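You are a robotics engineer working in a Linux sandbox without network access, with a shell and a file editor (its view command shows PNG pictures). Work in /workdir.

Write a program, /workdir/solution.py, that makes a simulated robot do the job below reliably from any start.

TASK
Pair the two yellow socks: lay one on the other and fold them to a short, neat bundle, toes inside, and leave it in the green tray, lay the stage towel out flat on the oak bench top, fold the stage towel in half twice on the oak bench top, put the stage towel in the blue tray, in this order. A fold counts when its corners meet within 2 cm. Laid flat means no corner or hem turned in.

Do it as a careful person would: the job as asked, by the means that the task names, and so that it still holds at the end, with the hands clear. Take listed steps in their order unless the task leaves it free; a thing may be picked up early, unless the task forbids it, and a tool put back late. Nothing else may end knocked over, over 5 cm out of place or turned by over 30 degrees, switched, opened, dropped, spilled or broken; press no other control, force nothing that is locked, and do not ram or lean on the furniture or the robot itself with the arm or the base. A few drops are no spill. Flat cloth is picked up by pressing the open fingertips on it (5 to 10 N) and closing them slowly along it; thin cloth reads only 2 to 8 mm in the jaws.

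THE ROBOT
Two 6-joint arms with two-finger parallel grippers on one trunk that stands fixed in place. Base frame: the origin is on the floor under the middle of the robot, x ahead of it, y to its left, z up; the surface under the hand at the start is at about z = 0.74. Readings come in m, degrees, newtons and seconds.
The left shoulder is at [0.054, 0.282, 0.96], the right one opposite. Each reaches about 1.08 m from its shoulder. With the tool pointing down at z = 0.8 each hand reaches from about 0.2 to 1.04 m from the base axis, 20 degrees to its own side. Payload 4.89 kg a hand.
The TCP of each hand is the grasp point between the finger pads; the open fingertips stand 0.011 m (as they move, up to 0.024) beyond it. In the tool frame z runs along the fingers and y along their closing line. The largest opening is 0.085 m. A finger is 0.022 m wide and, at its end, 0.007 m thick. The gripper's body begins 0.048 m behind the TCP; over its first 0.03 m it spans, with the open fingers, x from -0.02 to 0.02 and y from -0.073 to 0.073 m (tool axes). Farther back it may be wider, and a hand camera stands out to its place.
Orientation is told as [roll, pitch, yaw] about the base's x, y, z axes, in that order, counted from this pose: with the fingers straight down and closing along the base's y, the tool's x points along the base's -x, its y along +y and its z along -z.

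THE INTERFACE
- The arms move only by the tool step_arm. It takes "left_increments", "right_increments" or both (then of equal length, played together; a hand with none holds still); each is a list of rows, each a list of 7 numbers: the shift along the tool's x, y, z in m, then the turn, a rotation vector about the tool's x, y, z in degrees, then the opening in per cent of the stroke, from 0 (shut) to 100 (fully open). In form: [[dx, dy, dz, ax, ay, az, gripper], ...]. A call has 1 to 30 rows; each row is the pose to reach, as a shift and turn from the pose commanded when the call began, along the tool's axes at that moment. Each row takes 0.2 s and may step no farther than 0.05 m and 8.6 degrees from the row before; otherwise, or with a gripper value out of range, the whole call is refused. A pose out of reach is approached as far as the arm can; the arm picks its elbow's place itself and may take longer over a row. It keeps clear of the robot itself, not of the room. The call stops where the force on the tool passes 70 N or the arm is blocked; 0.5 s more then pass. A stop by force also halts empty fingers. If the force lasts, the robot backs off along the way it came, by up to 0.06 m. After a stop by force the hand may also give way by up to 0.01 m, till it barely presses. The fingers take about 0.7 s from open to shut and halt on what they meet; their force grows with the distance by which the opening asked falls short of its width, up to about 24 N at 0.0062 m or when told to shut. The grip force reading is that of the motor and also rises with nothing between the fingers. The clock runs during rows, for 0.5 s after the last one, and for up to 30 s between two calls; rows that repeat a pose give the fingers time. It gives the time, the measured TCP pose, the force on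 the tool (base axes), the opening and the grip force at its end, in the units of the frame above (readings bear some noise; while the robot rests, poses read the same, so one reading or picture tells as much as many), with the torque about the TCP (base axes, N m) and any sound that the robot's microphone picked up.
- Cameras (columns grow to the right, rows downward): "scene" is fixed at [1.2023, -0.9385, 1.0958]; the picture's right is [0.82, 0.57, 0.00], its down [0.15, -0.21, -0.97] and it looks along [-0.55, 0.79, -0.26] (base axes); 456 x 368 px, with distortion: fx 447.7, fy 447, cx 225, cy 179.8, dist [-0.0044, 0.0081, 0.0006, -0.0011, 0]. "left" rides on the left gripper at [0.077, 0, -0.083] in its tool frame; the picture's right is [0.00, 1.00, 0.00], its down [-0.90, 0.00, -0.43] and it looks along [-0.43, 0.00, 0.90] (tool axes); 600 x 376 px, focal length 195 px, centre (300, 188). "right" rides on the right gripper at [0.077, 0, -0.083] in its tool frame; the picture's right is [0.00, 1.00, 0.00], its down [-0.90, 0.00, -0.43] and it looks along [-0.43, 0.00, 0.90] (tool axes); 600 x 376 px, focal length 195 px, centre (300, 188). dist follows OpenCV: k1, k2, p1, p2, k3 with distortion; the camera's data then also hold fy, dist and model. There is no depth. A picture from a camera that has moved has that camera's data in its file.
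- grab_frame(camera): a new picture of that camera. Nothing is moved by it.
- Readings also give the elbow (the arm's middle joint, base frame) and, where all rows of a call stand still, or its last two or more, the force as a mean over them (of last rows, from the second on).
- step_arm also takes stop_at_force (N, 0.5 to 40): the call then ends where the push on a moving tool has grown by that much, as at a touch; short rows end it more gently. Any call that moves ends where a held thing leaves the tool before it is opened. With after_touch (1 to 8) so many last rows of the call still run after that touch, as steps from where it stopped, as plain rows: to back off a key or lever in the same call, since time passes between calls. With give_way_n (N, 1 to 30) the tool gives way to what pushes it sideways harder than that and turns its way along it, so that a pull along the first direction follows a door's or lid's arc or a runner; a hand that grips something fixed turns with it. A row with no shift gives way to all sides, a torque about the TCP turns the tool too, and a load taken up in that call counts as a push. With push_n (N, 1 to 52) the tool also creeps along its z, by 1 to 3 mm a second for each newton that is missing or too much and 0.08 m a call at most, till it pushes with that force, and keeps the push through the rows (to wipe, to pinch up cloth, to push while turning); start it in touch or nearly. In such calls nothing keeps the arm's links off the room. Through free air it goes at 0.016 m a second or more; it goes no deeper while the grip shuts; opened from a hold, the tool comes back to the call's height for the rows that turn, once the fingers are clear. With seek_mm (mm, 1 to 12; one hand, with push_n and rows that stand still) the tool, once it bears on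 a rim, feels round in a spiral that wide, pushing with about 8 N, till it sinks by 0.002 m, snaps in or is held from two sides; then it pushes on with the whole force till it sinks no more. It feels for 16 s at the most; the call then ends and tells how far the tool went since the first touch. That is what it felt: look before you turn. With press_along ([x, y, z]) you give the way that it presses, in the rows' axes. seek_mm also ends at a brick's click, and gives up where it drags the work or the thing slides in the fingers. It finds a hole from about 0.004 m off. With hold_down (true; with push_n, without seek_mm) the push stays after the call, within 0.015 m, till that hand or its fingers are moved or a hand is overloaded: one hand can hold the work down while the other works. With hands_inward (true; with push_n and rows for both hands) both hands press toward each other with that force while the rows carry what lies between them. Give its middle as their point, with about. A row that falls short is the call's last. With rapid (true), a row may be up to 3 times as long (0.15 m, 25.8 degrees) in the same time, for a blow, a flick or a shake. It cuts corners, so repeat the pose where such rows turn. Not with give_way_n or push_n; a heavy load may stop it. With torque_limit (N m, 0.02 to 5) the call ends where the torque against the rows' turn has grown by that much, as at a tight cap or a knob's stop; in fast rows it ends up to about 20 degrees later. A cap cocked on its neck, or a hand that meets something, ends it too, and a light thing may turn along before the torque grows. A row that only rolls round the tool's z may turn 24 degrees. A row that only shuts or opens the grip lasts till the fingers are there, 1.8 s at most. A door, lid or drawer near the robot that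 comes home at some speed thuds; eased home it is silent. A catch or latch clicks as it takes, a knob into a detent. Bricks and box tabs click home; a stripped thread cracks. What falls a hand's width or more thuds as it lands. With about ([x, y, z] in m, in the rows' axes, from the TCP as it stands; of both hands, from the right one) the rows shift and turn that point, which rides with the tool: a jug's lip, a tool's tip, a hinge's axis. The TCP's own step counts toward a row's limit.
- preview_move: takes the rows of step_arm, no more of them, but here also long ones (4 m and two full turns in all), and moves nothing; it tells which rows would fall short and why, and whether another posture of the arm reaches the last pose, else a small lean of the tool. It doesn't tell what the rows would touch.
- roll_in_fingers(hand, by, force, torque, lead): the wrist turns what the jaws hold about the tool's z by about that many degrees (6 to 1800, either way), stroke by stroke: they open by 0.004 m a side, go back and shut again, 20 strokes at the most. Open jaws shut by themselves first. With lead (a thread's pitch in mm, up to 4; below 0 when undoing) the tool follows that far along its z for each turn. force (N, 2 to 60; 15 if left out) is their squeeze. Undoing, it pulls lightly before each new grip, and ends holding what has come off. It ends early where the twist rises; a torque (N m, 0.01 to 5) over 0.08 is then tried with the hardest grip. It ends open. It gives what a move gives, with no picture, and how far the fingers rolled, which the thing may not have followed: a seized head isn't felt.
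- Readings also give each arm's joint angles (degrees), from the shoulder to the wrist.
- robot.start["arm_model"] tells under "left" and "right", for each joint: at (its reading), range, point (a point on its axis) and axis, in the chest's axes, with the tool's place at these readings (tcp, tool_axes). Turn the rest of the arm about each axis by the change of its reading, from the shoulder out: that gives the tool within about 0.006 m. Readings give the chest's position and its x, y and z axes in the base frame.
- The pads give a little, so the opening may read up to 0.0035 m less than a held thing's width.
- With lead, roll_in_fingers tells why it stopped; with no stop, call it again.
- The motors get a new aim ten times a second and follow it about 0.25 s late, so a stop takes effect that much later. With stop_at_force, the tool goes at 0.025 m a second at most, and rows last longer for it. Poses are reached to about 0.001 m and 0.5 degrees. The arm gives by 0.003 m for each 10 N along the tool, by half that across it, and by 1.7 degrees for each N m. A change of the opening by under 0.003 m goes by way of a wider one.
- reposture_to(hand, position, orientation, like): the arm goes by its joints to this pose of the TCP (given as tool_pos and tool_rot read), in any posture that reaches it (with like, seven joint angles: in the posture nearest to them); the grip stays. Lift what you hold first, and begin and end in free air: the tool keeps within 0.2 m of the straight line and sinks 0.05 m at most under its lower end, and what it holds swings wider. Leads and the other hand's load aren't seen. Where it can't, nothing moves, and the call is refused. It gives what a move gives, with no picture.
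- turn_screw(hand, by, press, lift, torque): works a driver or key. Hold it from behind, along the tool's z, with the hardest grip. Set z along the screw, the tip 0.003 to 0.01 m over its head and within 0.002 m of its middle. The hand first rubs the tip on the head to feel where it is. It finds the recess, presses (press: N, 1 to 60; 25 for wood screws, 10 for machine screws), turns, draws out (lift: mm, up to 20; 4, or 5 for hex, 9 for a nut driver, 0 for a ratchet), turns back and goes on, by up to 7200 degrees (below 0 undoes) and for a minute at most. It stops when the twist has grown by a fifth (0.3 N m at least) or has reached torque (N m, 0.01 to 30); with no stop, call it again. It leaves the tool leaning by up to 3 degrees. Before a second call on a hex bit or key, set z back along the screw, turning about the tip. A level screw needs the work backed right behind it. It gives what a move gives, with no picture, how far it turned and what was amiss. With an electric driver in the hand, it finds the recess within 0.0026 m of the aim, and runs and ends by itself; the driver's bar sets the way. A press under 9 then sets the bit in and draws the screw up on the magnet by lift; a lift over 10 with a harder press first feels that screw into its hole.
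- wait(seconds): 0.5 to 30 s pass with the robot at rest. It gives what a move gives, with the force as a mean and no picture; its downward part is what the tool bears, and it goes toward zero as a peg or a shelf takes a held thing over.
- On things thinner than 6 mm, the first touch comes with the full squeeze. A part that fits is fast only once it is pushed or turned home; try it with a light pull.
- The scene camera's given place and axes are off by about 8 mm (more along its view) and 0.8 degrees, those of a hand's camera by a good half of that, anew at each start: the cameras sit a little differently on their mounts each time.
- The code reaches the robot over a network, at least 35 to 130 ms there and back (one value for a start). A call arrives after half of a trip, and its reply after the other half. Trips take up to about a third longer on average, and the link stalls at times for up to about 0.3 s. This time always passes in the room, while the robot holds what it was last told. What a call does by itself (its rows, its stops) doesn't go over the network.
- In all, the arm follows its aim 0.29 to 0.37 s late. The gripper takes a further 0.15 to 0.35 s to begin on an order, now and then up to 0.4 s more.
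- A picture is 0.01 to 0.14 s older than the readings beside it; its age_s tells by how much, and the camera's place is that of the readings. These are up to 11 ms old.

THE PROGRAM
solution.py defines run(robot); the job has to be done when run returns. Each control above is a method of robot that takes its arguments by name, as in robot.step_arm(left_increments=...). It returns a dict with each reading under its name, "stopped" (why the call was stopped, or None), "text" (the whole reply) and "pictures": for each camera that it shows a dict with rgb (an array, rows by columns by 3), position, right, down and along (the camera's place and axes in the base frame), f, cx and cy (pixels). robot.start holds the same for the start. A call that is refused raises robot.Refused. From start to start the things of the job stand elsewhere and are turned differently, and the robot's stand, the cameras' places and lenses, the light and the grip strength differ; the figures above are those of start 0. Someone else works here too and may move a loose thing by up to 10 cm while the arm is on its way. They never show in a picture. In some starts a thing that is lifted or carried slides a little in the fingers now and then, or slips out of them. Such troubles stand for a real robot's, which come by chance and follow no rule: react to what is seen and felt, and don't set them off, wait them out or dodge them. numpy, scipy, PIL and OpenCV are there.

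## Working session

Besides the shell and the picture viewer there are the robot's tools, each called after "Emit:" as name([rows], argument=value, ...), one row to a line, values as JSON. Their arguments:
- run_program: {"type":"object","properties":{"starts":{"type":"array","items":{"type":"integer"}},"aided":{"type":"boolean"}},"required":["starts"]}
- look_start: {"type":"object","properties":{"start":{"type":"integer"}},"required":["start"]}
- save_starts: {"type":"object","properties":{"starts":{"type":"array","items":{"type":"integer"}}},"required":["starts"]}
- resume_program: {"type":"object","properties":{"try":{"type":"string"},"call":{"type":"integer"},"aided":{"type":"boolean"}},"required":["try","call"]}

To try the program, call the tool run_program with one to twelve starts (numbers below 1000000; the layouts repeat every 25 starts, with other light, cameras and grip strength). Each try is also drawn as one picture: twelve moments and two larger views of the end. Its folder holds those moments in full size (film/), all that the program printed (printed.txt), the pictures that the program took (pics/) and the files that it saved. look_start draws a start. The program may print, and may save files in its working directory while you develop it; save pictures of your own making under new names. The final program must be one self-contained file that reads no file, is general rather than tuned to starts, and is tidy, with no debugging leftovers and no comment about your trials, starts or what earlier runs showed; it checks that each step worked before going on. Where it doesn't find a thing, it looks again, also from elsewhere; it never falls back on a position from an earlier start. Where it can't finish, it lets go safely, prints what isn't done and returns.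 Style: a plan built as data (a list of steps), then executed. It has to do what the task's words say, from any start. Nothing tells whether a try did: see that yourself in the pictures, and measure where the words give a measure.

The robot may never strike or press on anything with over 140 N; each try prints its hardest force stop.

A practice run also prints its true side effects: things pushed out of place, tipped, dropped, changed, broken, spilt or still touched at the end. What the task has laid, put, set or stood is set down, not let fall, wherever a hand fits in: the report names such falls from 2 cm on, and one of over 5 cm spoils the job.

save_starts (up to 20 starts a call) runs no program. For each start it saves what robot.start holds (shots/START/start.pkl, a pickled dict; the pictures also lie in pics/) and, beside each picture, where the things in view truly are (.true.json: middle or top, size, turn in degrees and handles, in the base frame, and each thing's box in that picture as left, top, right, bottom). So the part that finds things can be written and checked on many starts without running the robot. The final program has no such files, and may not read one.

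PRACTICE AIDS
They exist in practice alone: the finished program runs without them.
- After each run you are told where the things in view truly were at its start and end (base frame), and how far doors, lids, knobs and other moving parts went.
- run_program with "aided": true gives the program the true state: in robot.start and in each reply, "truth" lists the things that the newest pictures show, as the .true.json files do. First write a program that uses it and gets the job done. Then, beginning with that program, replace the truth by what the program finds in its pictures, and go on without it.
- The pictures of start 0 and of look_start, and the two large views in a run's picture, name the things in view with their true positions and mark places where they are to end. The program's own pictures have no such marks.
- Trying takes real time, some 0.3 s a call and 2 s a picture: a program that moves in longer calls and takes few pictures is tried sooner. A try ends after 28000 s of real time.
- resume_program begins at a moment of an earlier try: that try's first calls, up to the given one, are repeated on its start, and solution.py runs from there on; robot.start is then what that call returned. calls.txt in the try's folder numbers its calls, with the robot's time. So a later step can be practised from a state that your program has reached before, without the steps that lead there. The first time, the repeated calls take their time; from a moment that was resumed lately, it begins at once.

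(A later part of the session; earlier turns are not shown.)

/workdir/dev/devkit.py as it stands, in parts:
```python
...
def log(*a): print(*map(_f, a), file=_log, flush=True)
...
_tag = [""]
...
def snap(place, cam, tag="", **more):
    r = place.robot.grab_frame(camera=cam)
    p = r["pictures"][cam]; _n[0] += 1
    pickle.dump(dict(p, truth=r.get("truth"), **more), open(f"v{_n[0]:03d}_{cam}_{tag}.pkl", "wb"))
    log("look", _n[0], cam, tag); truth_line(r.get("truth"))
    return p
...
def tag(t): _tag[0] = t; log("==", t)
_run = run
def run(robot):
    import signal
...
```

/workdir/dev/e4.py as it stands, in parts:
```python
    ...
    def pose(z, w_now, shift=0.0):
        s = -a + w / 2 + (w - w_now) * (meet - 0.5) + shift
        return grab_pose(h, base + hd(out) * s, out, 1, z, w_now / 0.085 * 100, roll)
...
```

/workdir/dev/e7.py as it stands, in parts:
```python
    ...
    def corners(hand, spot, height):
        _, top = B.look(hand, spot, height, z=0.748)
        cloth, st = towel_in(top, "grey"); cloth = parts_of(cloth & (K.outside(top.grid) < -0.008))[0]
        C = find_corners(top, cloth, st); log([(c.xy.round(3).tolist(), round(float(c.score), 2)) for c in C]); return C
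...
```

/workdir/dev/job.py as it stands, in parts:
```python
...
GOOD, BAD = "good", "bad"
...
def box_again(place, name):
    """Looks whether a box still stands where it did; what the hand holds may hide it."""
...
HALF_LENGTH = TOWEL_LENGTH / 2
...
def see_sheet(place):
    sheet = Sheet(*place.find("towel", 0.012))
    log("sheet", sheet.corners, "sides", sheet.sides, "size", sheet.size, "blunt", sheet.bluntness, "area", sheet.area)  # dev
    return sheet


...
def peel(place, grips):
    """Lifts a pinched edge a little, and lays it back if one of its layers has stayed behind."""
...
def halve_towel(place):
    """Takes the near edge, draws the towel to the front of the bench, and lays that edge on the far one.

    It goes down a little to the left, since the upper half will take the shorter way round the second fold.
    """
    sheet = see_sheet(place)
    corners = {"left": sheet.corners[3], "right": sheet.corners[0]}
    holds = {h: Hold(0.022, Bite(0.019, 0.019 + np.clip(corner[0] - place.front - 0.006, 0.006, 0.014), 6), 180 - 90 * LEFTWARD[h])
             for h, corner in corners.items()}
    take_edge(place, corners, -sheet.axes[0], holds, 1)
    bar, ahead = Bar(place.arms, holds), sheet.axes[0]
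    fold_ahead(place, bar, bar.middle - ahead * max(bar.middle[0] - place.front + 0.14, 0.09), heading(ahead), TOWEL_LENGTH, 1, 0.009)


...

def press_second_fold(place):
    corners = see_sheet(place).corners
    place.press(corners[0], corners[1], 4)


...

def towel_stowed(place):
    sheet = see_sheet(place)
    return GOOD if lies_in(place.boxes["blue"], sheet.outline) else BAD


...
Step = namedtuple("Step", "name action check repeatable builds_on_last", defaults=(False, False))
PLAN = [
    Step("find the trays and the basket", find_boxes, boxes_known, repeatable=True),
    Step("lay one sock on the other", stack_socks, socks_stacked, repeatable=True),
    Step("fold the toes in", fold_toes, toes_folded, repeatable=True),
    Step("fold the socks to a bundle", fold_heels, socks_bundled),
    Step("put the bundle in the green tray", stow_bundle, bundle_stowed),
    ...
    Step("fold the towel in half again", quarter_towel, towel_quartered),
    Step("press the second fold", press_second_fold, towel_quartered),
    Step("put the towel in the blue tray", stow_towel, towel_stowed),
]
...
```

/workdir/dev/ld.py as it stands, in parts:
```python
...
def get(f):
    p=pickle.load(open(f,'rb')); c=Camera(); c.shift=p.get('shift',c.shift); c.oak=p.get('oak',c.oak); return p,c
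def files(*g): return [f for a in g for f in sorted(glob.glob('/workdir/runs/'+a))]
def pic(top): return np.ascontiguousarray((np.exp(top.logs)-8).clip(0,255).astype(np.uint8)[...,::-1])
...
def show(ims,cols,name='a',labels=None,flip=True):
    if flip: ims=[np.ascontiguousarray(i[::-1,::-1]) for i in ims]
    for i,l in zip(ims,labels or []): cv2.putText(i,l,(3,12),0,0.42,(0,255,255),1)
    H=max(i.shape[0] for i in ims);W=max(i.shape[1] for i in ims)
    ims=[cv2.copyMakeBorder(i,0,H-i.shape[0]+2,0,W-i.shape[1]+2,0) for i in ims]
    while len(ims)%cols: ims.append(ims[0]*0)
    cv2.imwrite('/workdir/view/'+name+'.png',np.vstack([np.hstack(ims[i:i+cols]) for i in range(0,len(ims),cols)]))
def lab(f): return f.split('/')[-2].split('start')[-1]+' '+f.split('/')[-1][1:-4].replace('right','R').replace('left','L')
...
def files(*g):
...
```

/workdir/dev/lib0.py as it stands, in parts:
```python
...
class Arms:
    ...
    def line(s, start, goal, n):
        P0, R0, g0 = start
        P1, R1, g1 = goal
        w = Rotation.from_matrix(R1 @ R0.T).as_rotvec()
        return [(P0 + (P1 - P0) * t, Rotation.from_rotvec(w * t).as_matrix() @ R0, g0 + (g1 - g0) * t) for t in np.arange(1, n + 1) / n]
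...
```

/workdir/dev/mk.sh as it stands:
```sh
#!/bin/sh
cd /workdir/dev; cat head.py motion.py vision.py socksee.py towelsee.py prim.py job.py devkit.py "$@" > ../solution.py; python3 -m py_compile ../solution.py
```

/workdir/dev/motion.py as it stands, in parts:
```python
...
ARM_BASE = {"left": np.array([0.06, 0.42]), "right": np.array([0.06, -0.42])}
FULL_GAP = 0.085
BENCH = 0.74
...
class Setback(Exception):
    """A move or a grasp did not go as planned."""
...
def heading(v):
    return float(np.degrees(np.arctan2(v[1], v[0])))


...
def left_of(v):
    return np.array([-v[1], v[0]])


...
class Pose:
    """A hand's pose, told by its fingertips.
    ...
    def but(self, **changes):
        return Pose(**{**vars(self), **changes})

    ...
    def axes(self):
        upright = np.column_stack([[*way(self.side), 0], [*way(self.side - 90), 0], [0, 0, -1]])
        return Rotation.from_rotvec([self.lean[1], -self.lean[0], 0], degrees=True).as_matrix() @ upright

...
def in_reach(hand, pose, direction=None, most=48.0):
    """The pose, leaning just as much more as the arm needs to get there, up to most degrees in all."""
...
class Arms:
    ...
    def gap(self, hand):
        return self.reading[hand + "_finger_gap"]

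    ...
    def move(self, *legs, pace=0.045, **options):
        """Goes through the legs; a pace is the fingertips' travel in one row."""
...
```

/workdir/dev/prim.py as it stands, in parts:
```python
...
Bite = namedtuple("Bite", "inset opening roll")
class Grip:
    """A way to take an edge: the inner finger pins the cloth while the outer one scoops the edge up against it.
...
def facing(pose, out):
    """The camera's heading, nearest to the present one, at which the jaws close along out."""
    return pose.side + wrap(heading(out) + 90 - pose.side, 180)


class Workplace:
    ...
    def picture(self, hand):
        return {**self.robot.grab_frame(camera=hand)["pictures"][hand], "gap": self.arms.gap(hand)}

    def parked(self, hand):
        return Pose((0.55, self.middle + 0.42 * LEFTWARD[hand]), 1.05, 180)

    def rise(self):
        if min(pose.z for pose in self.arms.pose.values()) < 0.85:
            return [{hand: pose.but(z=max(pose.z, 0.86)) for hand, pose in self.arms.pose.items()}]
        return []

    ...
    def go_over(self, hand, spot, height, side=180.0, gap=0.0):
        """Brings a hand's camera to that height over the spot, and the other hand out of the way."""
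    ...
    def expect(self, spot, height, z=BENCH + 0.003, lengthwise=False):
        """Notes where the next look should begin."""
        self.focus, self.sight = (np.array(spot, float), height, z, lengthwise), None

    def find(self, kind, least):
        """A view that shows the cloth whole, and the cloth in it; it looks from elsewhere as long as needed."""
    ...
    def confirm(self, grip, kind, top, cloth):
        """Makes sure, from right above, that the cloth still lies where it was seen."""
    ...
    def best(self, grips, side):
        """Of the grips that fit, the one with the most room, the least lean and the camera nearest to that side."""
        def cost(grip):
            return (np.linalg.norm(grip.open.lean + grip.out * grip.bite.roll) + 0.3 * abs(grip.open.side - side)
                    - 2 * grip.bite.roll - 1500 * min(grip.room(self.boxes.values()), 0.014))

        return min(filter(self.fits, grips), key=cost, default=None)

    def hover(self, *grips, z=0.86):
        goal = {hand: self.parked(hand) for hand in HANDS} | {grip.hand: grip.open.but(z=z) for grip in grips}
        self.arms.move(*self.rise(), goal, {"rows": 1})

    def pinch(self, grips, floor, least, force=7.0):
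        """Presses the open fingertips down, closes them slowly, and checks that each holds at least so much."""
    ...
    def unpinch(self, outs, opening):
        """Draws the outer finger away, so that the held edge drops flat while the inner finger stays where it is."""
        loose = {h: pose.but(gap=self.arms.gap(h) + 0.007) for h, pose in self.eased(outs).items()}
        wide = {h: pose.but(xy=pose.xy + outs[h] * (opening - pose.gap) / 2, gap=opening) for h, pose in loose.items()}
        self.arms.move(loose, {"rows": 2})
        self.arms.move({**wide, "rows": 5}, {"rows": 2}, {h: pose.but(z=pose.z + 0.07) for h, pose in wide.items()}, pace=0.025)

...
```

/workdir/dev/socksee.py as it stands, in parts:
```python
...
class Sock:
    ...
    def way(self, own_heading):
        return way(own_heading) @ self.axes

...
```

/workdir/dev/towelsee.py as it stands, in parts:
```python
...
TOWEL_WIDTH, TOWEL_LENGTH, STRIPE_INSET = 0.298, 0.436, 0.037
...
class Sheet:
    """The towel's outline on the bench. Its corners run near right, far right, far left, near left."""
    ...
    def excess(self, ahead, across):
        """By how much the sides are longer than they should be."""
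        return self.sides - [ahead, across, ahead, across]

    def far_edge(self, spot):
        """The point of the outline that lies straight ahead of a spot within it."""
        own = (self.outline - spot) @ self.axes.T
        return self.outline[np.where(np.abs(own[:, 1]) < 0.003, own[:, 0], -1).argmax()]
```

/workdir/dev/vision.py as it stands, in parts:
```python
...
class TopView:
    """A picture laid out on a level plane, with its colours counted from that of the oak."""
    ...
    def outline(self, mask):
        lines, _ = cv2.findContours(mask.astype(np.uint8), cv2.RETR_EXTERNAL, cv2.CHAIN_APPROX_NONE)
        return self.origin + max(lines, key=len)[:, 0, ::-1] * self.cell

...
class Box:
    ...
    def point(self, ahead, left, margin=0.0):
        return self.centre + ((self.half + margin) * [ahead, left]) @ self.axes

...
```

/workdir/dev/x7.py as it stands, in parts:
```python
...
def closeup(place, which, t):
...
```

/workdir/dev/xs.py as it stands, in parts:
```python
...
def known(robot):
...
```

```bash
cd /workdir/dev; for f in job prim towelsee; do cp $f.py old/${f}_032.py; done; python3 - <<'EOF'
s=open('job.py').read()
a=s.index("def press_second_fold"); b=s.index("def towel_stowed")
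s=s[:a]+'''def hem_way(sheet):
    """The way from the middle of the folded towel to its four hems, which point ahead at first and later to the right."""
    long = sheet.axes[sheet.size.argmax()]
    return long * np.sign(long @ way(-45))


def see_blue_tray(place):
    place.go_over("right", place.boxes["blue"].centre, 0.42)
    return box_again(place, "blue")


def turn_towel(place):
    """Presses on the folded towel with the open fingers, and slides it round till its hems face the blue tray."""
    tray, sheet = see_blue_tray(place), see_sheet(place)
    start = Pose(sheet.centre, BENCH + 0.016, 270 + heading(hem_way(sheet)), gap=FULL_GAP)
    start = in_reach("right", start, left_of(hem_way(sheet)) * np.sign(left_of(hem_way(sheet)) @ (start.xy - ARM_BASE["right"])))
    goal = start.but(xy=tray.point(0, 1, 0.075 + HALF_LENGTH / 2), side=180 + heading(tray.axes[0]), lean=(0, 0))
    place.arms.move(*place.rise(), {"right": start.but(z=0.86), "left": place.parked("left")},
                    {"right": start.but(z=0.79)}, {"right": start, "pace": 0.012})
    place.arms.move({"right": start, "rows": 4}, {"right": goal, "rows": 22}, {"rows": 2}, push_n=4.0)
    place.arms.move({"right": goal.but(z=0.86)})
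    place.expect(goal.xy, 0.3, BENCH + 0.012)


def towel_turned(place):
    sheet, tray = see_sheet(place), place.boxes["blue"]
    in_line = hem_way(sheet) @ -tray.axes[1] > 0.97 and abs((sheet.centre - tray.centre) @ tray.axes[0]) < 0.025
    return GOOD if in_line and sheet.excess(TOWEL_WIDTH / 2, HALF_LENGTH).max() < 0.035 else BAD


def stow_towel(place):
    """Takes the folded towel by its hems, which keeps the corners together, and draws it over the tray's wall."""
    closeup(place, "a")  # dev
    tray = see_blue_tray(place)
    top, cloth = place.find("towel", 0.012)
    sheet, bite, aside = Sheet(top, cloth), Bite(0.05, 0.066, 13), 0.006
    out = hem_way(sheet)
    grip = place.best([Grip("right", sheet.edge(sheet.centre + left_of(out) * aside, out), out, bite, -1)], 180)
    if not grip:
        raise Setback("no way to take the folded towel")
    place.hover(grip)
    place.confirm(grip, "towel", top, cloth)
    place.pinch([grip], BENCH + 0.002, 0.003)
    snap(place, "scene", "s_0")  # dev
    peel(place, [grip])
    inward, wall = -tray.axes[1], tray.point(0, 1) + tray.axes[0] * aside
    side, end = facing(grip.shut, inward), tray.half[1] + HALF_LENGTH / 2 - bite.inset + 0.005
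    path = ((-0.04, 0.1, 20), (0.03, 0.135, 20), (0.085, 0.14, 20), (0.105, 0.124, 20), (0.14, 0.09, 20),
            (0.18, 0.054, 18), (end, 0.024, 12))
    place.arms.move(*[{"right": Pose(wall + inward * depth, BENCH + height, side, -inward * lean)} for depth, height, lean in path],
                    pace=0.02)
    snap(place, "scene", "s_1")  # dev
    place.unpinch({"right": inward}, bite.inset + 0.017)
    place.expect(tray.centre, 0.28, BENCH + 0.019)
    closeup(place, "b")  # dev


'''+s[b:]
s=s.replace('''    Step("press the second fold", press_second_fold, towel_quartered),
''','''    Step("turn the towel toward the blue tray", turn_towel, towel_turned, repeatable=True),
''')
s=s.replace('''put the towel in the blue tray", stow_towel, towel_stowed)''','''put the towel in the blue tray", stow_towel, towel_stowed, builds_on_last=True)''')
s=s.replace("TOWEL_LENGTH, 1, 0.009)","TOWEL_LENGTH, 1, 0.013)")
open('job.py','w').write(s)
s=open('towelsee.py').read()
a=s.index("    def far_edge")
s=s[:a]+'''    def edge(self, spot, out):
        """The point of the outline that lies that way from a spot within it."""
        offsets = self.outline - spot
        return self.outline[np.where(np.abs(offsets @ left_of(out)) < 0.003, offsets @ out, -1).argmax()]
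'''
open('towelsee.py','w').write(s)
s=open('devkit.py').read()
s=s.replace("_run = run\n",'''def closeup(place, t):
    sheet = Sheet(*place.find("towel", 0.012)); focus, was = place.focus, _tag[0]
    c = sheet.corners[1]; place.focus = (c,) + focus[1:]; tag("cu" + t)
    place.go_over("right", c + (0.075, -0.07), 0.16, 270); place.picture("right")
    tag(was); place.focus = focus
_run = run
''')
open('devkit.py','w').write(s)
EOF
cat > xp.py <<'EOF'

def main(robot):
    place = known(robot)
    place.expect((0.71, place.middle + 0.04), 0.33, BENCH + 0.012)
    for step in PLAN[-2:]:
        tag(step.action.__name__); step.action(place); log("VERDICT", step.check(place))
EOF
./mk.sh xs.py xp.py
```

```text
(no output)
```

Emit:
resume_program(try="032_start150", call=131, aided=true)

```text
start 150: the program ran to its end; ended at 333 s after 33 calls; force stops 0; side effects: none; picture: runs/042_start150/film.png
truly, at the start (base frame, m): green tray inside top [0.943, -0.358, 0.744], turned -87.0 degrees; yellow sock middle [0.729, 0.008, 0.742]; yellow sock middle [0.891, 0.009, 0.743]; stage towel middle [0.809, 0.403, 0.768]; oak bench top top [0.949, -0.15, 0.74], turned -90.0 degrees; blue tray inside top [0.711, -0.434, 0.744], turned -89.0 degrees; blue tray middle [0.711, -0.434, 0.757], turned -89.0 degrees; grey basket middle [0.832, 0.406, 0.775], turned -94.0 degrees
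truly, at the end (base frame, m): green tray inside top [0.943, -0.358, 0.744], turned -87.0 degrees; yellow sock middle [0.945, -0.366, 0.76]; yellow sock middle [0.95, -0.366, 0.76]; stage towel middle [0.713, -0.431, 0.756]; oak bench top top [0.949, -0.15, 0.74], turned -90.0 degrees; blue tray inside top [0.711, -0.434, 0.744], turned -89.0 degrees; blue tray middle [0.711, -0.434, 0.757], turned -89.0 degrees; green tray middle [0.943, -0.358, 0.757], turned -87.0 degrees; grey basket middle [0.83, 0.406, 0.775], turned -94.0 degrees
```

```bash
cd /workdir/dev; python3 ev.py 042_start150; grep -v "TRUE\|NOTE" ../runs/042_start150/log.txt | cut -c1-200 | sed 's/l: .*gap [0-9.]* r:/r:/'
```

```text
== turn_towel
[280.4 +13] n11   r: [0.718, -0.434, 1.06] s180 l[0.0, 0.0] e[-3.0, 2.1, 0.4] F[0.1, -0.7, 0.3] gap 0.0
look 1 right turn_towel
box again blue [[0.001, -0.001], [0.0, 0.0]]
[283.4 +7] n11   r: [0.55, -0.437, 1.05] s180 l[0.0, 0.0] e[-2.9, 0.7, 1.2] F[0.1, 0.5, -0.2] gap 0.0
look 2 left turn_towel
find towel [0.71, 0.023] 0.33 area 0.035 cut 0.0
sheet [[0.606, -0.085], [0.828, -0.07], [0.804, 0.087], [0.589, 0.063]] sides [0.223, 0.158, 0.216, 0.148] size [0.226, 0.162] blunt 0.014 area 0.035
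[287.6 +10] n17   r: [0.709, -0.001, 0.756] s276 l[0.0, 0.0] e[-3.3, 1.3, -0.1] F[0.3, -0.2, 2.5] gap 85.4
[293.8 +36] n28 {'push_n': 4.0}  r: [0.708, -0.107, 0.756] s180 l[0.0, 0.0] e[-3.5, 2.3, -1.4] F[0.3, 1.3, 4.0] gap 85.2
[295.1 +5] n3   r: [0.708, -0.107, 0.86] s180 l[0.0, 0.0] e[-4.4, 1.9, -3.1] F[0.1, 0.5, -0.4] gap 85.2
[296.6 +2] n4   r: [0.737, -0.107, 0.94] s180 l[0.0, 0.0] e[-2.4, 1.6, 0.6] F[-0.4, 0.1, 0.3] gap 0.1
look 3 right turn_towel
find towel [0.708, -0.107] 0.3 area 0.035 cut 0.0
sheet [[0.626, -0.221], [0.783, -0.205], [0.775, 0.009], [0.625, 0.003]] sides [0.157, 0.214, 0.15, 0.223] size [0.16, 0.224] blunt 0.015 area 0.035
VERDICT good
== stow_towel
== cua
[299.7 +7] n12   r: [0.858, -0.224, 0.8] s270 l[0.0, 0.0] e[1.9, -0.1, 2.8] F[0.4, 0.2, -0.5] gap 0.1
look 4 right cua
== stow_towel
[303.3 +7] n14   r: [0.718, -0.434, 1.06] s180 l[0.0, 0.0] e[-1.1, -1.5, 0.8] F[0.0, -0.4, 0.5] gap 0.1
look 5 right stow_towel
box again blue [[0.001, -0.001], [0.0, 0.0]]
[305.9 +6] n9   r: [0.731, -0.105, 0.94] s180 l[0.0, 0.0] e[1.2, -3.4, 5.1] F[0.6, -0.8, 0.4] gap 0.1
look 6 right stow_towel
find towel [0.702, -0.105] 0.3 area 0.035 cut 0.0
[307.6 +4] n4   r: [0.714, -0.196, 0.86] s182 l[-0.0, 13.0] e[-3.3, -1.1, 0.8] F[0.4, -0.1, 0.3] gap 67.1
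look 7 right stow_towel
confirm 0.033 0.011
[309.1 +4] n4   r: [0.714, -0.196, 0.745] s182 l[-0.0, 13.0] e[-0.3, 0.6, 1.0] F[-0.2, 0.8, 0.0] gap 67.1
[312.2 +18] n11 {'push_n': 7.0}  r: [0.713, -0.173, 0.745] s182 l[-0.0, 13.0] e[1.4, 1.4, 4.7] F[0.3, 0.0, 13.3] gap 11.6
[313.2 +8] n2   r: [0.713, -0.173, 0.757] s182 l[-0.0, 13.0] e[0.0, 0.1, -1.7] F[0.1, 0.5, 1.7] gap 10.0
look 8 scene s_0
[315.0 +11] n5   r: [0.712, -0.138, 0.805] s182 l[-0.0, 13.0] e[-0.1, 0.6, -0.7] F[0.2, 0.5, -0.5] gap 9.5
look 9 right stow_towel
peel right 0 113
[320.5 +36] n24   r: [0.714, -0.498, 0.764] s180 l[0.0, 12.0] e[1.7, 0.2, 1.9] F[-0.3, 1.3, 2.0] gap 9.2
look 10 scene s_1
[321.9 +10] n3   r: [0.714, -0.498, 0.764] s180 l[0.0, 12.0] e[1.4, 0.3, 0.8] F[-0.2, -0.3, 0.3] gap 16.5
[324.5 +12] n10   r: [0.714, -0.523, 0.834] s180 l[0.0, 12.0] e[0.0, -1.6, 0.4] F[-0.3, 0.3, 0.9] gap 67.2
[326.2 +3] n5   r: [0.74, -0.434, 0.92] s180 l[0.0, 0.0] e[-1.3, -0.9, -1.5] F[0.1, -0.1, 0.1] gap 0.1
look 11 right stow_towel
find towel [0.708, -0.434] 0.28 area 0.036 cut 0.0
== cub
[329.4 +7] n12   r: [0.86, -0.553, 0.8] s270 l[0.0, 0.0] e[1.2, 1.0, 0.8] F[-0.2, -0.7, -0.2] gap 0.1
look 12 right cub
== stow_towel
[332.9 +7] n14   r: [0.742, -0.431, 0.92] s180 l[0.0, 0.0] e[-2.3, 0.1, -1.5] F[0.0, 0.5, -0.6] gap 0.1
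look 13 right stow_towel
find towel [0.709, -0.431] 0.28 area 0.036 cut 0.0
sheet [[0.635, -0.541], [0.786, -0.534], [0.786, -0.315], [0.633, -0.315]] sides [0.151, 0.219, 0.153, 0.225] size [0.162, 0.234] blunt 0.016 area 0.036
VERDICT good
```

View /workdir/view/a.png

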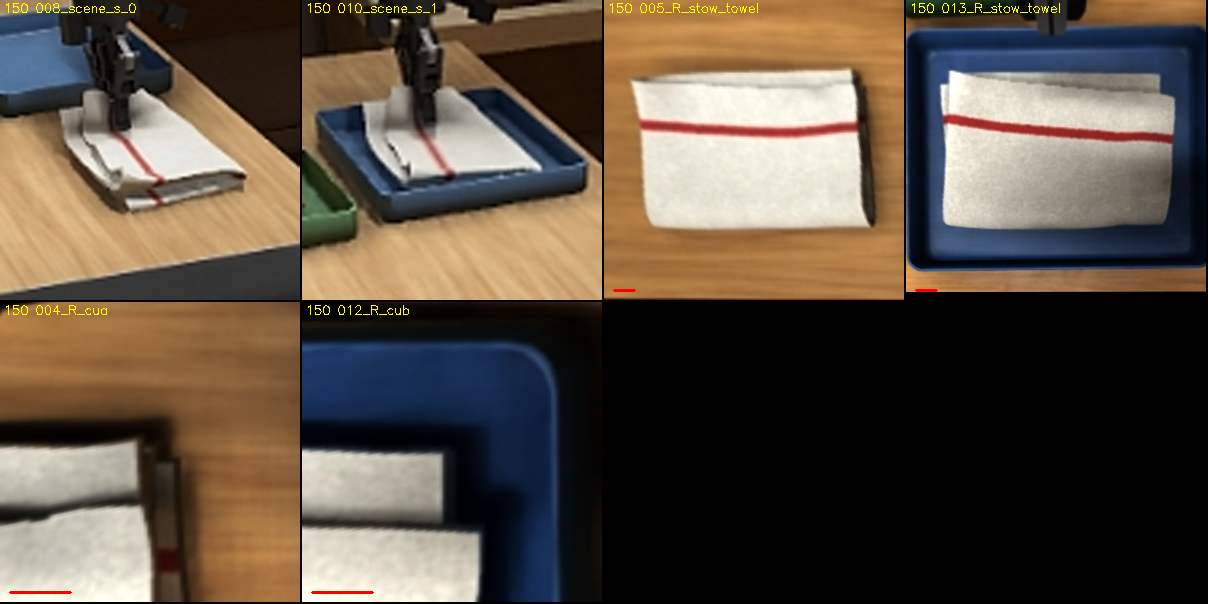

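```bash
cd /workdir/dev; python3 - <<'EOF'
s=open('job.py').read()
s=s.replace('''    peel(place, [grip])
    inward, wall''','''    peel(place, [grip])
    flat = grip.shut.but(xy=grip.shut.xy - out * 0.005, z=BENCH + 0.032, lean=-out * 60)
    place.arms.move({"right": flat}, {"rows": 1}, pace=0.02)
    snap(place, "scene", "s_flat")  # dev
    place.arms.move({"right": flat.but(gap=place.arms.gap("right") + 0.014), "rows": 2}, {"rows": 4})
    snap(place, "scene", "s_loose")  # dev
    place.arms.move({"right": flat, "rows": 3}, {"rows": 3})
    snap(place, "scene", "s_again")  # dev
    inward, wall''')
s=s.replace('''    path = ((-0.04, 0.1, 20), (0.03, 0.135, 20), (0.085, 0.14, 20), (0.105, 0.124, 20), (0.14, 0.09, 20),
            (0.18, 0.054, 18), (end, 0.024, 12))''','''    path = ((-0.09, 0.08, 45), (-0.04, 0.1, 40), (0.03, 0.125, 35), (0.085, 0.13, 35), (0.11, 0.115, 35), (0.145, 0.085, 35),
            (0.18, 0.054, 35), (end, 0.022, 30))''')
s=s.replace("0.075 + HALF_LENGTH / 2","0.13 + HALF_LENGTH / 2")
open('job.py','w').write(s)
EOF
./mk.sh xs.py xp.py
```

```text
(no output)
```

Emit:
resume_program(try="032_start150", call=131, aided=true)

```text
start 150: the program ran to its end; ended at 340 s after 39 calls; force stops 0; side effects: none; picture: runs/043_start150/film.png
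truly, at the start (base frame, m): green tray inside top [0.943, -0.358, 0.744], turned -87.0 degrees; yellow sock middle [0.729, 0.008, 0.742]; yellow sock middle [0.891, 0.009, 0.743]; stage towel middle [0.809, 0.403, 0.768]; oak bench top top [0.949, -0.15, 0.74], turned -90.0 degrees; blue tray inside top [0.711, -0.434, 0.744], turned -89.0 degrees; blue tray middle [0.711, -0.434, 0.757], turned -89.0 degrees; grey basket middle [0.832, 0.406, 0.775], turned -94.0 degrees
truly, at the end (base frame, m): green tray inside top [0.943, -0.358, 0.744], turned -87.0 degrees; yellow sock middle [0.945, -0.366, 0.76]; yellow sock middle [0.95, -0.366, 0.76]; stage towel middle [0.715, -0.423, 0.756]; oak bench top top [0.949, -0.15, 0.74], turned -90.0 degrees; blue tray inside top [0.711, -0.434, 0.744], turned -89.0 degrees; blue tray middle [0.711, -0.434, 0.757], turned -89.0 degrees; green tray middle [0.943, -0.358, 0.757], turned -87.0 degrees; grey basket middle [0.83, 0.406, 0.775], turned -94.0 degrees
```

```bash
cd /workdir/dev; python3 ev.py 043_start150; grep -v "TRUE\|NOTE" ../runs/043_start150/log.txt | cut -c1-200 | sed 's/l: .*gap [0-9.]* r:/r:/' | sed -n '/confirm/,$p'
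```

```text
confirm 0.036 0.011
[309.4 +4] n4   r: [0.71, -0.144, 0.745] s182 l[-0.0, 13.0] e[-0.1, -0.0, 1.1] F[0.1, 0.5, 0.2] gap 66.9
[312.9 +23] n11 {'push_n': 7.0}  r: [0.709, -0.121, 0.745] s182 l[-0.0, 13.0] e[1.6, 1.1, 4.5] F[1.3, 1.6, 10.9] gap 11.7
[313.9 +9] n2   r: [0.709, -0.121, 0.757] s182 l[-0.0, 13.0] e[0.9, -0.4, -1.9] F[0.3, -0.1, 2.6] gap 10.3
look 8 scene s_0
[315.4 +12] n4   r: [0.708, -0.086, 0.805] s182 l[-0.0, 13.0] e[1.3, -0.5, -1.2] F[0.1, 0.2, 0.3] gap 9.7
look 9 right stow_towel
peel right 0 113
[317.6 +17] n7   r: [0.709, -0.116, 0.772] s182 l[-2.0, 60.0] e[-0.2, -0.4, -0.7] F[-0.1, 0.5, 0.5] gap 8.4
look 10 scene s_flat
[319.5 +11] n6   r: [0.709, -0.116, 0.772] s182 l[-2.0, 60.0] e[0.1, 0.8, -0.4] F[0.1, -0.1, -0.3] gap 22.5
look 11 scene s_loose
[321.5 +13] n6   r: [0.709, -0.116, 0.772] s182 l[-2.0, 60.0] e[0.4, 1.7, -0.5] F[0.2, -0.4, -0.1] gap 7.8
look 12 scene s_again
[327.4 +38] n26   r: [0.714, -0.498, 0.762] s180 l[0.0, 30.0] e[-0.6, 0.9, 0.4] F[-0.3, 1.6, 2.3] gap 7.6
look 13 scene s_1
[328.8 +9] n3   r: [0.714, -0.498, 0.762] s180 l[0.0, 30.0] e[-1.0, 0.9, -0.7] F[-0.1, 0.1, -0.1] gap 14.7
[331.4 +11] n10   r: [0.714, -0.524, 0.832] s180 l[0.0, 30.0] e[-0.6, 1.8, 1.7] F[0.5, -0.5, 0.0] gap 67.3
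[333.4 +3] n6   r: [0.74, -0.434, 0.92] s180 l[0.0, 0.0] e[2.6, 3.5, 1.8] F[-0.3, 0.6, -0.3] gap 0.0
look 14 right stow_towel
find towel [0.708, -0.434] 0.28 area 0.036 cut 0.0
== cub
[336.5 +6] n12   r: [0.862, -0.545, 0.8] s270 l[0.0, 0.0] e[0.0, 0.5, 1.5] F[-0.4, 0.1, 0.5] gap 0.0
look 15 right cub
== stow_towel
[340.1 +7] n14   r: [0.744, -0.423, 0.92] s180 l[0.0, 0.0] e[0.7, 1.9, -0.9] F[0.1, 0.0, 0.5] gap 0.0
look 16 right stow_towel
find towel [0.712, -0.423] 0.28 area 0.036 cut 0.0
sheet [[0.637, -0.533], [0.788, -0.528], [0.78, -0.301], [0.634, -0.31]] sides [0.152, 0.228, 0.146, 0.224] size [0.158, 0.242] blunt 0.017 area 0.036
VERDICT good
```

View /workdir/view/a.png

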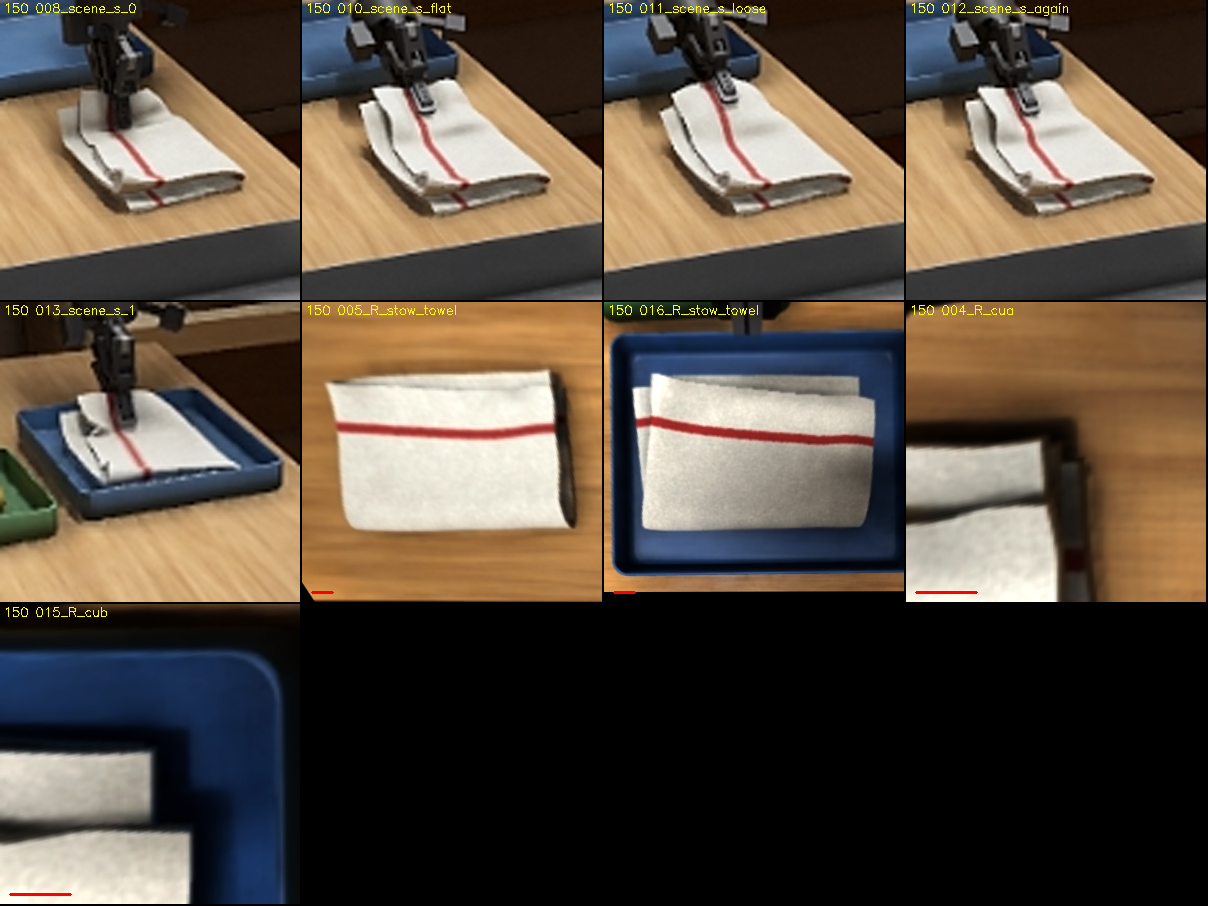

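```bash
cd /workdir/dev; cat > xp.py <<'EOF'

def watch(place, spot, t):
    focus, was = place.focus, _tag[0]
    place.focus = (np.array(spot),) + focus[1:]; tag("w" + t)
    place.picture("left"); tag("r" + t); place.picture("right")
    tag(was); place.focus = focus

def main(robot):
    place = known(robot); arms = place.arms
    place.expect((0.71, place.middle + 0.04), 0.33, BENCH + 0.012)
    tag("turn_towel"); turn_towel(place); tag("stow_towel")
    top, cloth = place.find("towel", 0.012)
    sheet, bite, aside = Sheet(top, cloth), Bite(0.05, 0.066, 13), 0.006
    out = hem_way(sheet); tray = place.boxes["blue"]
    grip = place.best([Grip("right", sheet.edge(sheet.centre + left_of(out) * aside, out), out, bite, -1)], 180)
    place.hover(grip)
    tail = sheet.centre - out * 0.108
    eye = lambda t: Pose(t + (0.05, 0.05), BENCH + 0.045, 90)
    arms.move({"left": eye(tail).but(z=0.9)}, {"left": eye(tail)}, {"rows": 2})
    watch(place, tail, "0")
    place.pinch([grip], BENCH + 0.002, 0.003)
    watch(place, tail, "1")
    low = arms.pose["right"]
    arms.move({"right": low.but(xy=low.xy - out * 0.035, z=BENCH + 0.065)}, {"rows": 1}, pace=0.02)
    watch(place, tail, "2")
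    inward, wall = -tray.axes[1], tray.point(0, 1) + tray.axes[0] * aside
    side = facing(grip.shut, inward)
    for i, (depth, height, lean) in enumerate(((-0.1, 0.1, 20), (-0.02, 0.12, 20), (0.06, 0.14, 20))):
        xy = wall + inward * depth; tail = xy - inward * (0.17 - 0.7 * height)
        arms.move({"right": Pose(xy, BENCH + height, side, -inward * lean), "left": eye(tail + (0, 0.03))}, {"rows": 1}, pace=0.02)
        watch(place, tail, str(3 + i))
EOF
./mk.sh xs.py xp.py
```

```text
(no output)
```

Emit:
resume_program(try="032_start150", call=131, aided=true)

```text
start 150: the program ran to its end; ended at 317 s after 30 calls; force stops 0; side effects: stage towel is still touched; picture: runs/044_start150/film.png
truly, at the start (base frame, m): green tray inside top [0.943, -0.358, 0.744], turned -87.0 degrees; yellow sock middle [0.729, 0.008, 0.742]; yellow sock middle [0.891, 0.009, 0.743]; stage towel middle [0.809, 0.403, 0.768]; oak bench top top [0.949, -0.15, 0.74], turned -90.0 degrees; blue tray inside top [0.711, -0.434, 0.744], turned -89.0 degrees; blue tray middle [0.711, -0.434, 0.757], turned -89.0 degrees; grey basket middle [0.832, 0.406, 0.775], turned -94.0 degrees
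truly, at the end (base frame, m): green tray inside top [0.943, -0.358, 0.744], turned -87.0 degrees; yellow sock middle [0.945, -0.366, 0.76]; yellow sock middle [0.95, -0.366, 0.76]; stage towel middle [0.714, -0.311, 0.819]; oak bench top top [0.949, -0.15, 0.74], turned -90.0 degrees; blue tray inside top [0.711, -0.434, 0.744], turned -89.0 degrees; blue tray middle [0.711, -0.434, 0.757], turned -89.0 degrees; green tray middle [0.943, -0.358, 0.757], turned -87.0 degrees
```

```bash
cd /workdir/dev; cat > rw.py <<'EOF'
exec(open('/workdir/dev/ld.py').read())
ims=[];L=[]
for f in files(*sys.argv[1:]):
    p,c=get(f); im=np.ascontiguousarray(p['rgb'][...,::-1]); ims.append(im[:300]); L.append(lab(f))
show(ims,2,'a',L,False)
EOF
python3 rw.py '044_start150/v*_r[0-9].pkl'; cp ../view/a.png ../view/b.png;  python3 rw.py '044_start150/v*_w[0-9].pkl'
```

```text
(no output)
```

View /workdir/view/a.png

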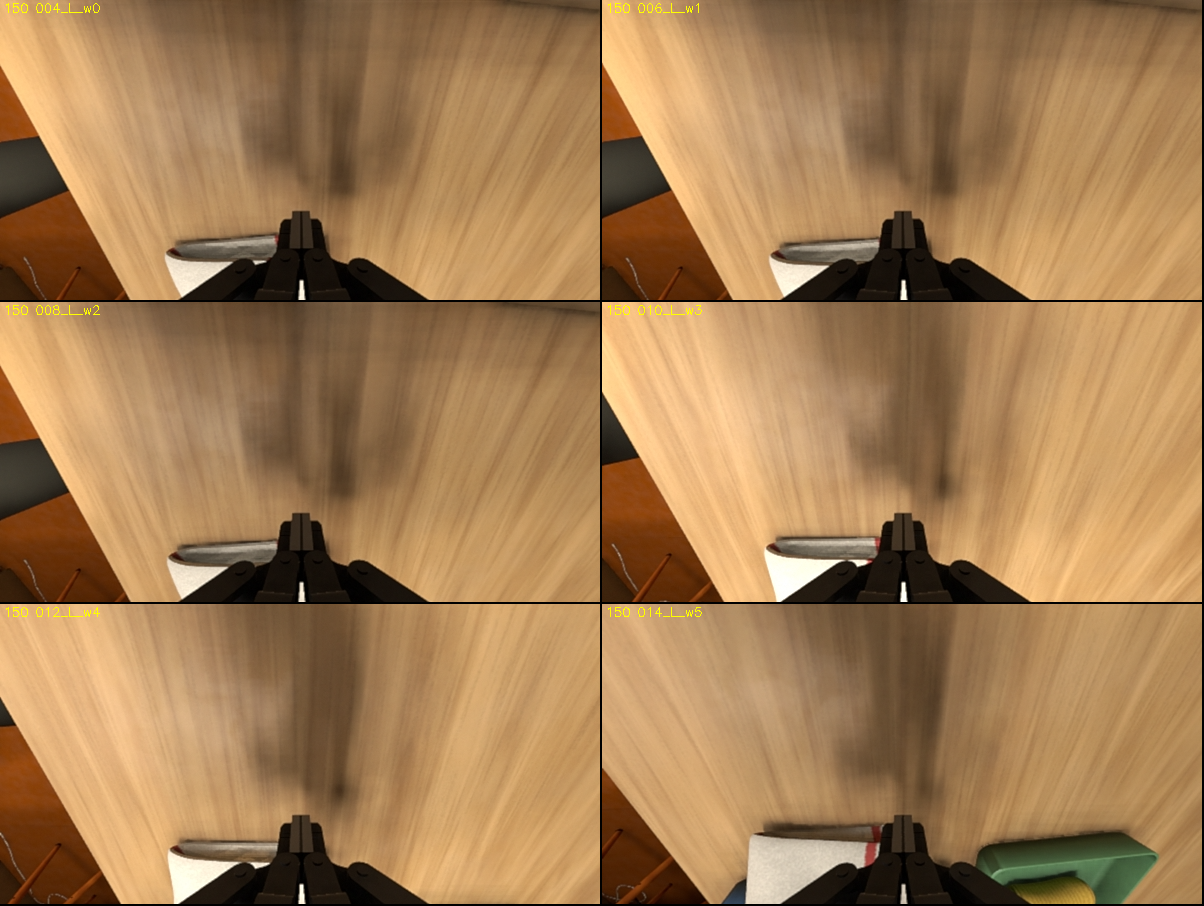

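View /workdir/view/b.png

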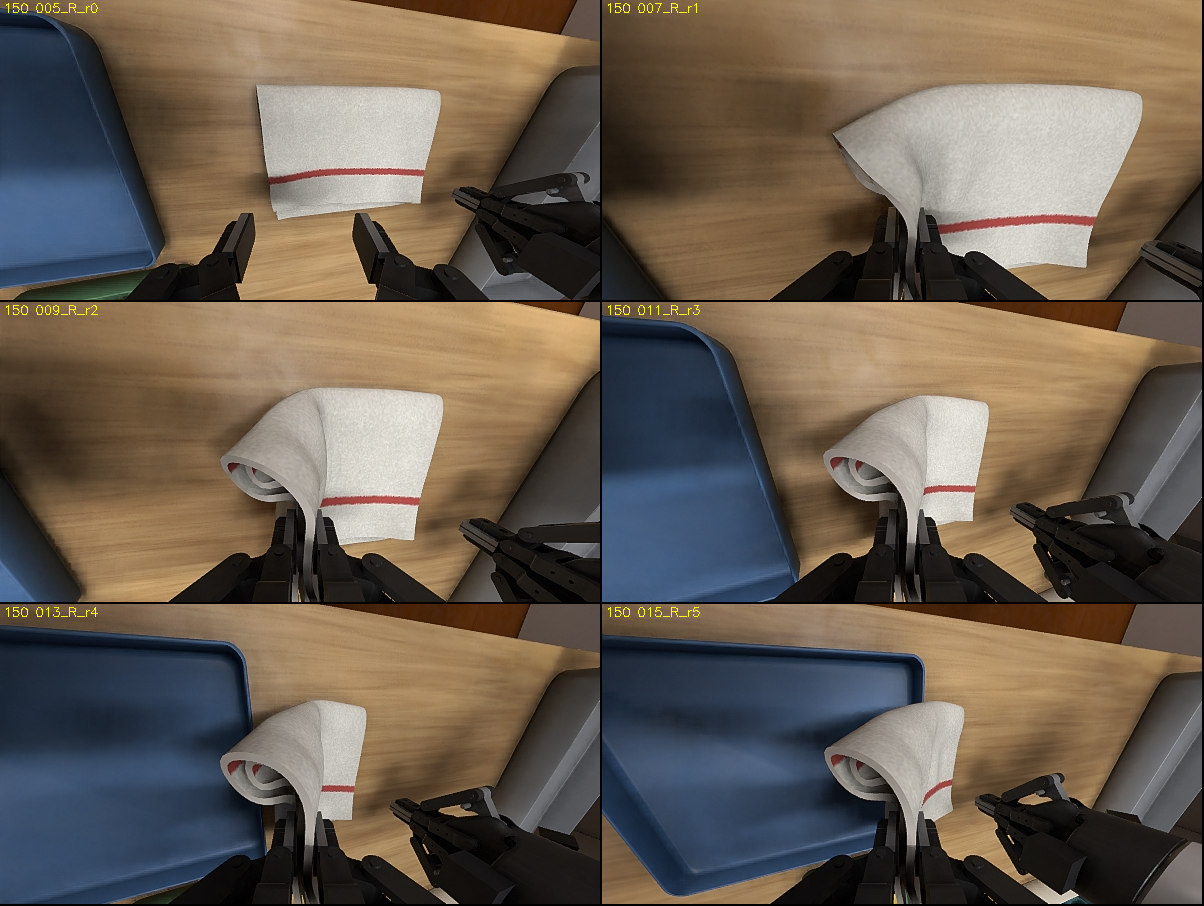

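```bash
cd /workdir/dev; cat > xp.py <<'EOF'

def cycle(place, bite, lifts, t, lean=13):
    arms = place.arms
    top, cloth = place.find("towel", 0.012)
    sheet = Sheet(top, cloth); out = hem_way(sheet)
    grip = Grip("right", sheet.edge(sheet.centre + left_of(out) * 0.006, out), out, bite, -1)
    place.hover(grip); place.pinch([grip], BENCH + 0.002, 0.003)
    low = arms.pose["right"]
    path = [{"right": low.but(xy=low.xy - out * b, z=BENCH + h, lean=-out * lean)} for b, h in lifts]
    if path: arms.move(*path, {"rows": 2}, *[{"right": p["right"].but(xy=p["right"].xy + out * 0.006)} for p in path[::-1]], {"right": low.but(xy=low.xy + out * 0.012, z=BENCH + 0.02)}, pace=0.02)
    place.unpinch({"right": out}, bite.inset + 0.017)
    place.expect(sheet.centre, 0.25, BENCH + 0.014); tag("cy" + t); place.find("towel", 0.012); tag("stow_towel")

def main(robot):
    place = known(robot); arms = place.arms
    place.expect((0.71, place.middle + 0.04), 0.33, BENCH + 0.012)
    tag("turn_towel"); turn_towel(place)
    place.expect(place.focus[0], 0.25, BENCH + 0.014); tag("cy0"); place.find("towel", 0.012); tag("stow_towel")
    cycle(place, Bite(0.05, 0.066, 13), (), "1")
    cycle(place, Bite(0.05, 0.066, 13), ((0.025, 0.055), (0.06, 0.09), (0.09, 0.125)), "2")
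    cycle(place, Bite(0.05, 0.066, 13), ((0.025, 0.055), (0.06, 0.09), (0.09, 0.125), (0.12, 0.16), (0.13, 0.19)), "3", -10)
EOF
cat > tv2.py <<'EOF'
exec(open('/workdir/dev/ld.py').read())
ims=[];L=[]
for f in files(*sys.argv[2:]):
    p,c=get(f); ctr=np.array(p['focus'][0]); n=int(1200/int(sys.argv[1])); k=.28/n
    t=TopView(p,c,[(ctr[0]-.105,ctr[0]+.105),(ctr[1]-.14,ctr[1]+.14)],.755,k); im=pic(t)[::-1,::-1]
    im=np.ascontiguousarray(np.clip(255*(im/np.percentile(im,99.5))**1.7,0,255).astype(np.uint8))
    cv2.line(im,(10,len(im)-8),(10+int(.02/k),len(im)-8),(0,0,255),2); ims.append(im); L.append(lab(f))
show(ims,int(sys.argv[1]),'a',L,False)
EOF
./mk.sh xs.py xp.py
```

```text
(no output)
```

Emit:
resume_program(try="032_start150", call=131, aided=true)

```text
start 150: the program ran to its end; ended at 350 s after 36 calls; force stops 0; side effects: none; picture: runs/045_start150/film.png
truly, at the start (base frame, m): green tray inside top [0.943, -0.358, 0.744], turned -87.0 degrees; yellow sock middle [0.729, 0.008, 0.742]; yellow sock middle [0.891, 0.009, 0.743]; stage towel middle [0.809, 0.403, 0.768]; oak bench top top [0.949, -0.15, 0.74], turned -90.0 degrees; blue tray inside top [0.711, -0.434, 0.744], turned -89.0 degrees; blue tray middle [0.711, -0.434, 0.757], turned -89.0 degrees; grey basket middle [0.832, 0.406, 0.775], turned -94.0 degrees
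truly, at the end (base frame, m): green tray inside top [0.943, -0.358, 0.744], turned -87.0 degrees; yellow sock middle [0.945, -0.366, 0.76]; yellow sock middle [0.95, -0.366, 0.76]; stage towel middle [0.7, -0.089, 0.752]; oak bench top top [0.949, -0.15, 0.74], turned -90.0 degrees; blue tray inside top [0.711, -0.434, 0.744], turned -89.0 degrees; green tray middle [0.943, -0.358, 0.757], turned -87.0 degrees; blue tray middle [0.711, -0.434, 0.757], turned -89.0 degrees; grey basket middle [0.83, 0.406, 0.775], turned -94.0 degrees
```

```bash
cd /workdir/dev; python3 tv2.py 2 '045_start150/v*_cy*'; grep -o "gap [0-9.]*$" ../runs/045_start150/log.txt | tr '\n' ' '
```

```text
gap 0.0 gap 0.0 gap 85.4 gap 85.2 gap 85.2 gap 0.1 gap 66.3 gap 66.3 gap 10.5 gap 9.2 gap 16.6 gap 67.5 gap 0.0 gap 66.7 gap 66.7 gap 13.9 gap 13.3 gap 13.3 gap 20.4 gap 67.2 gap 0.1 gap 65.5 gap 65.5 gap 13.6 gap 13.3 gap 13.3 gap 13.3 gap 20.3 gap 67.0 gap 0.0 
```

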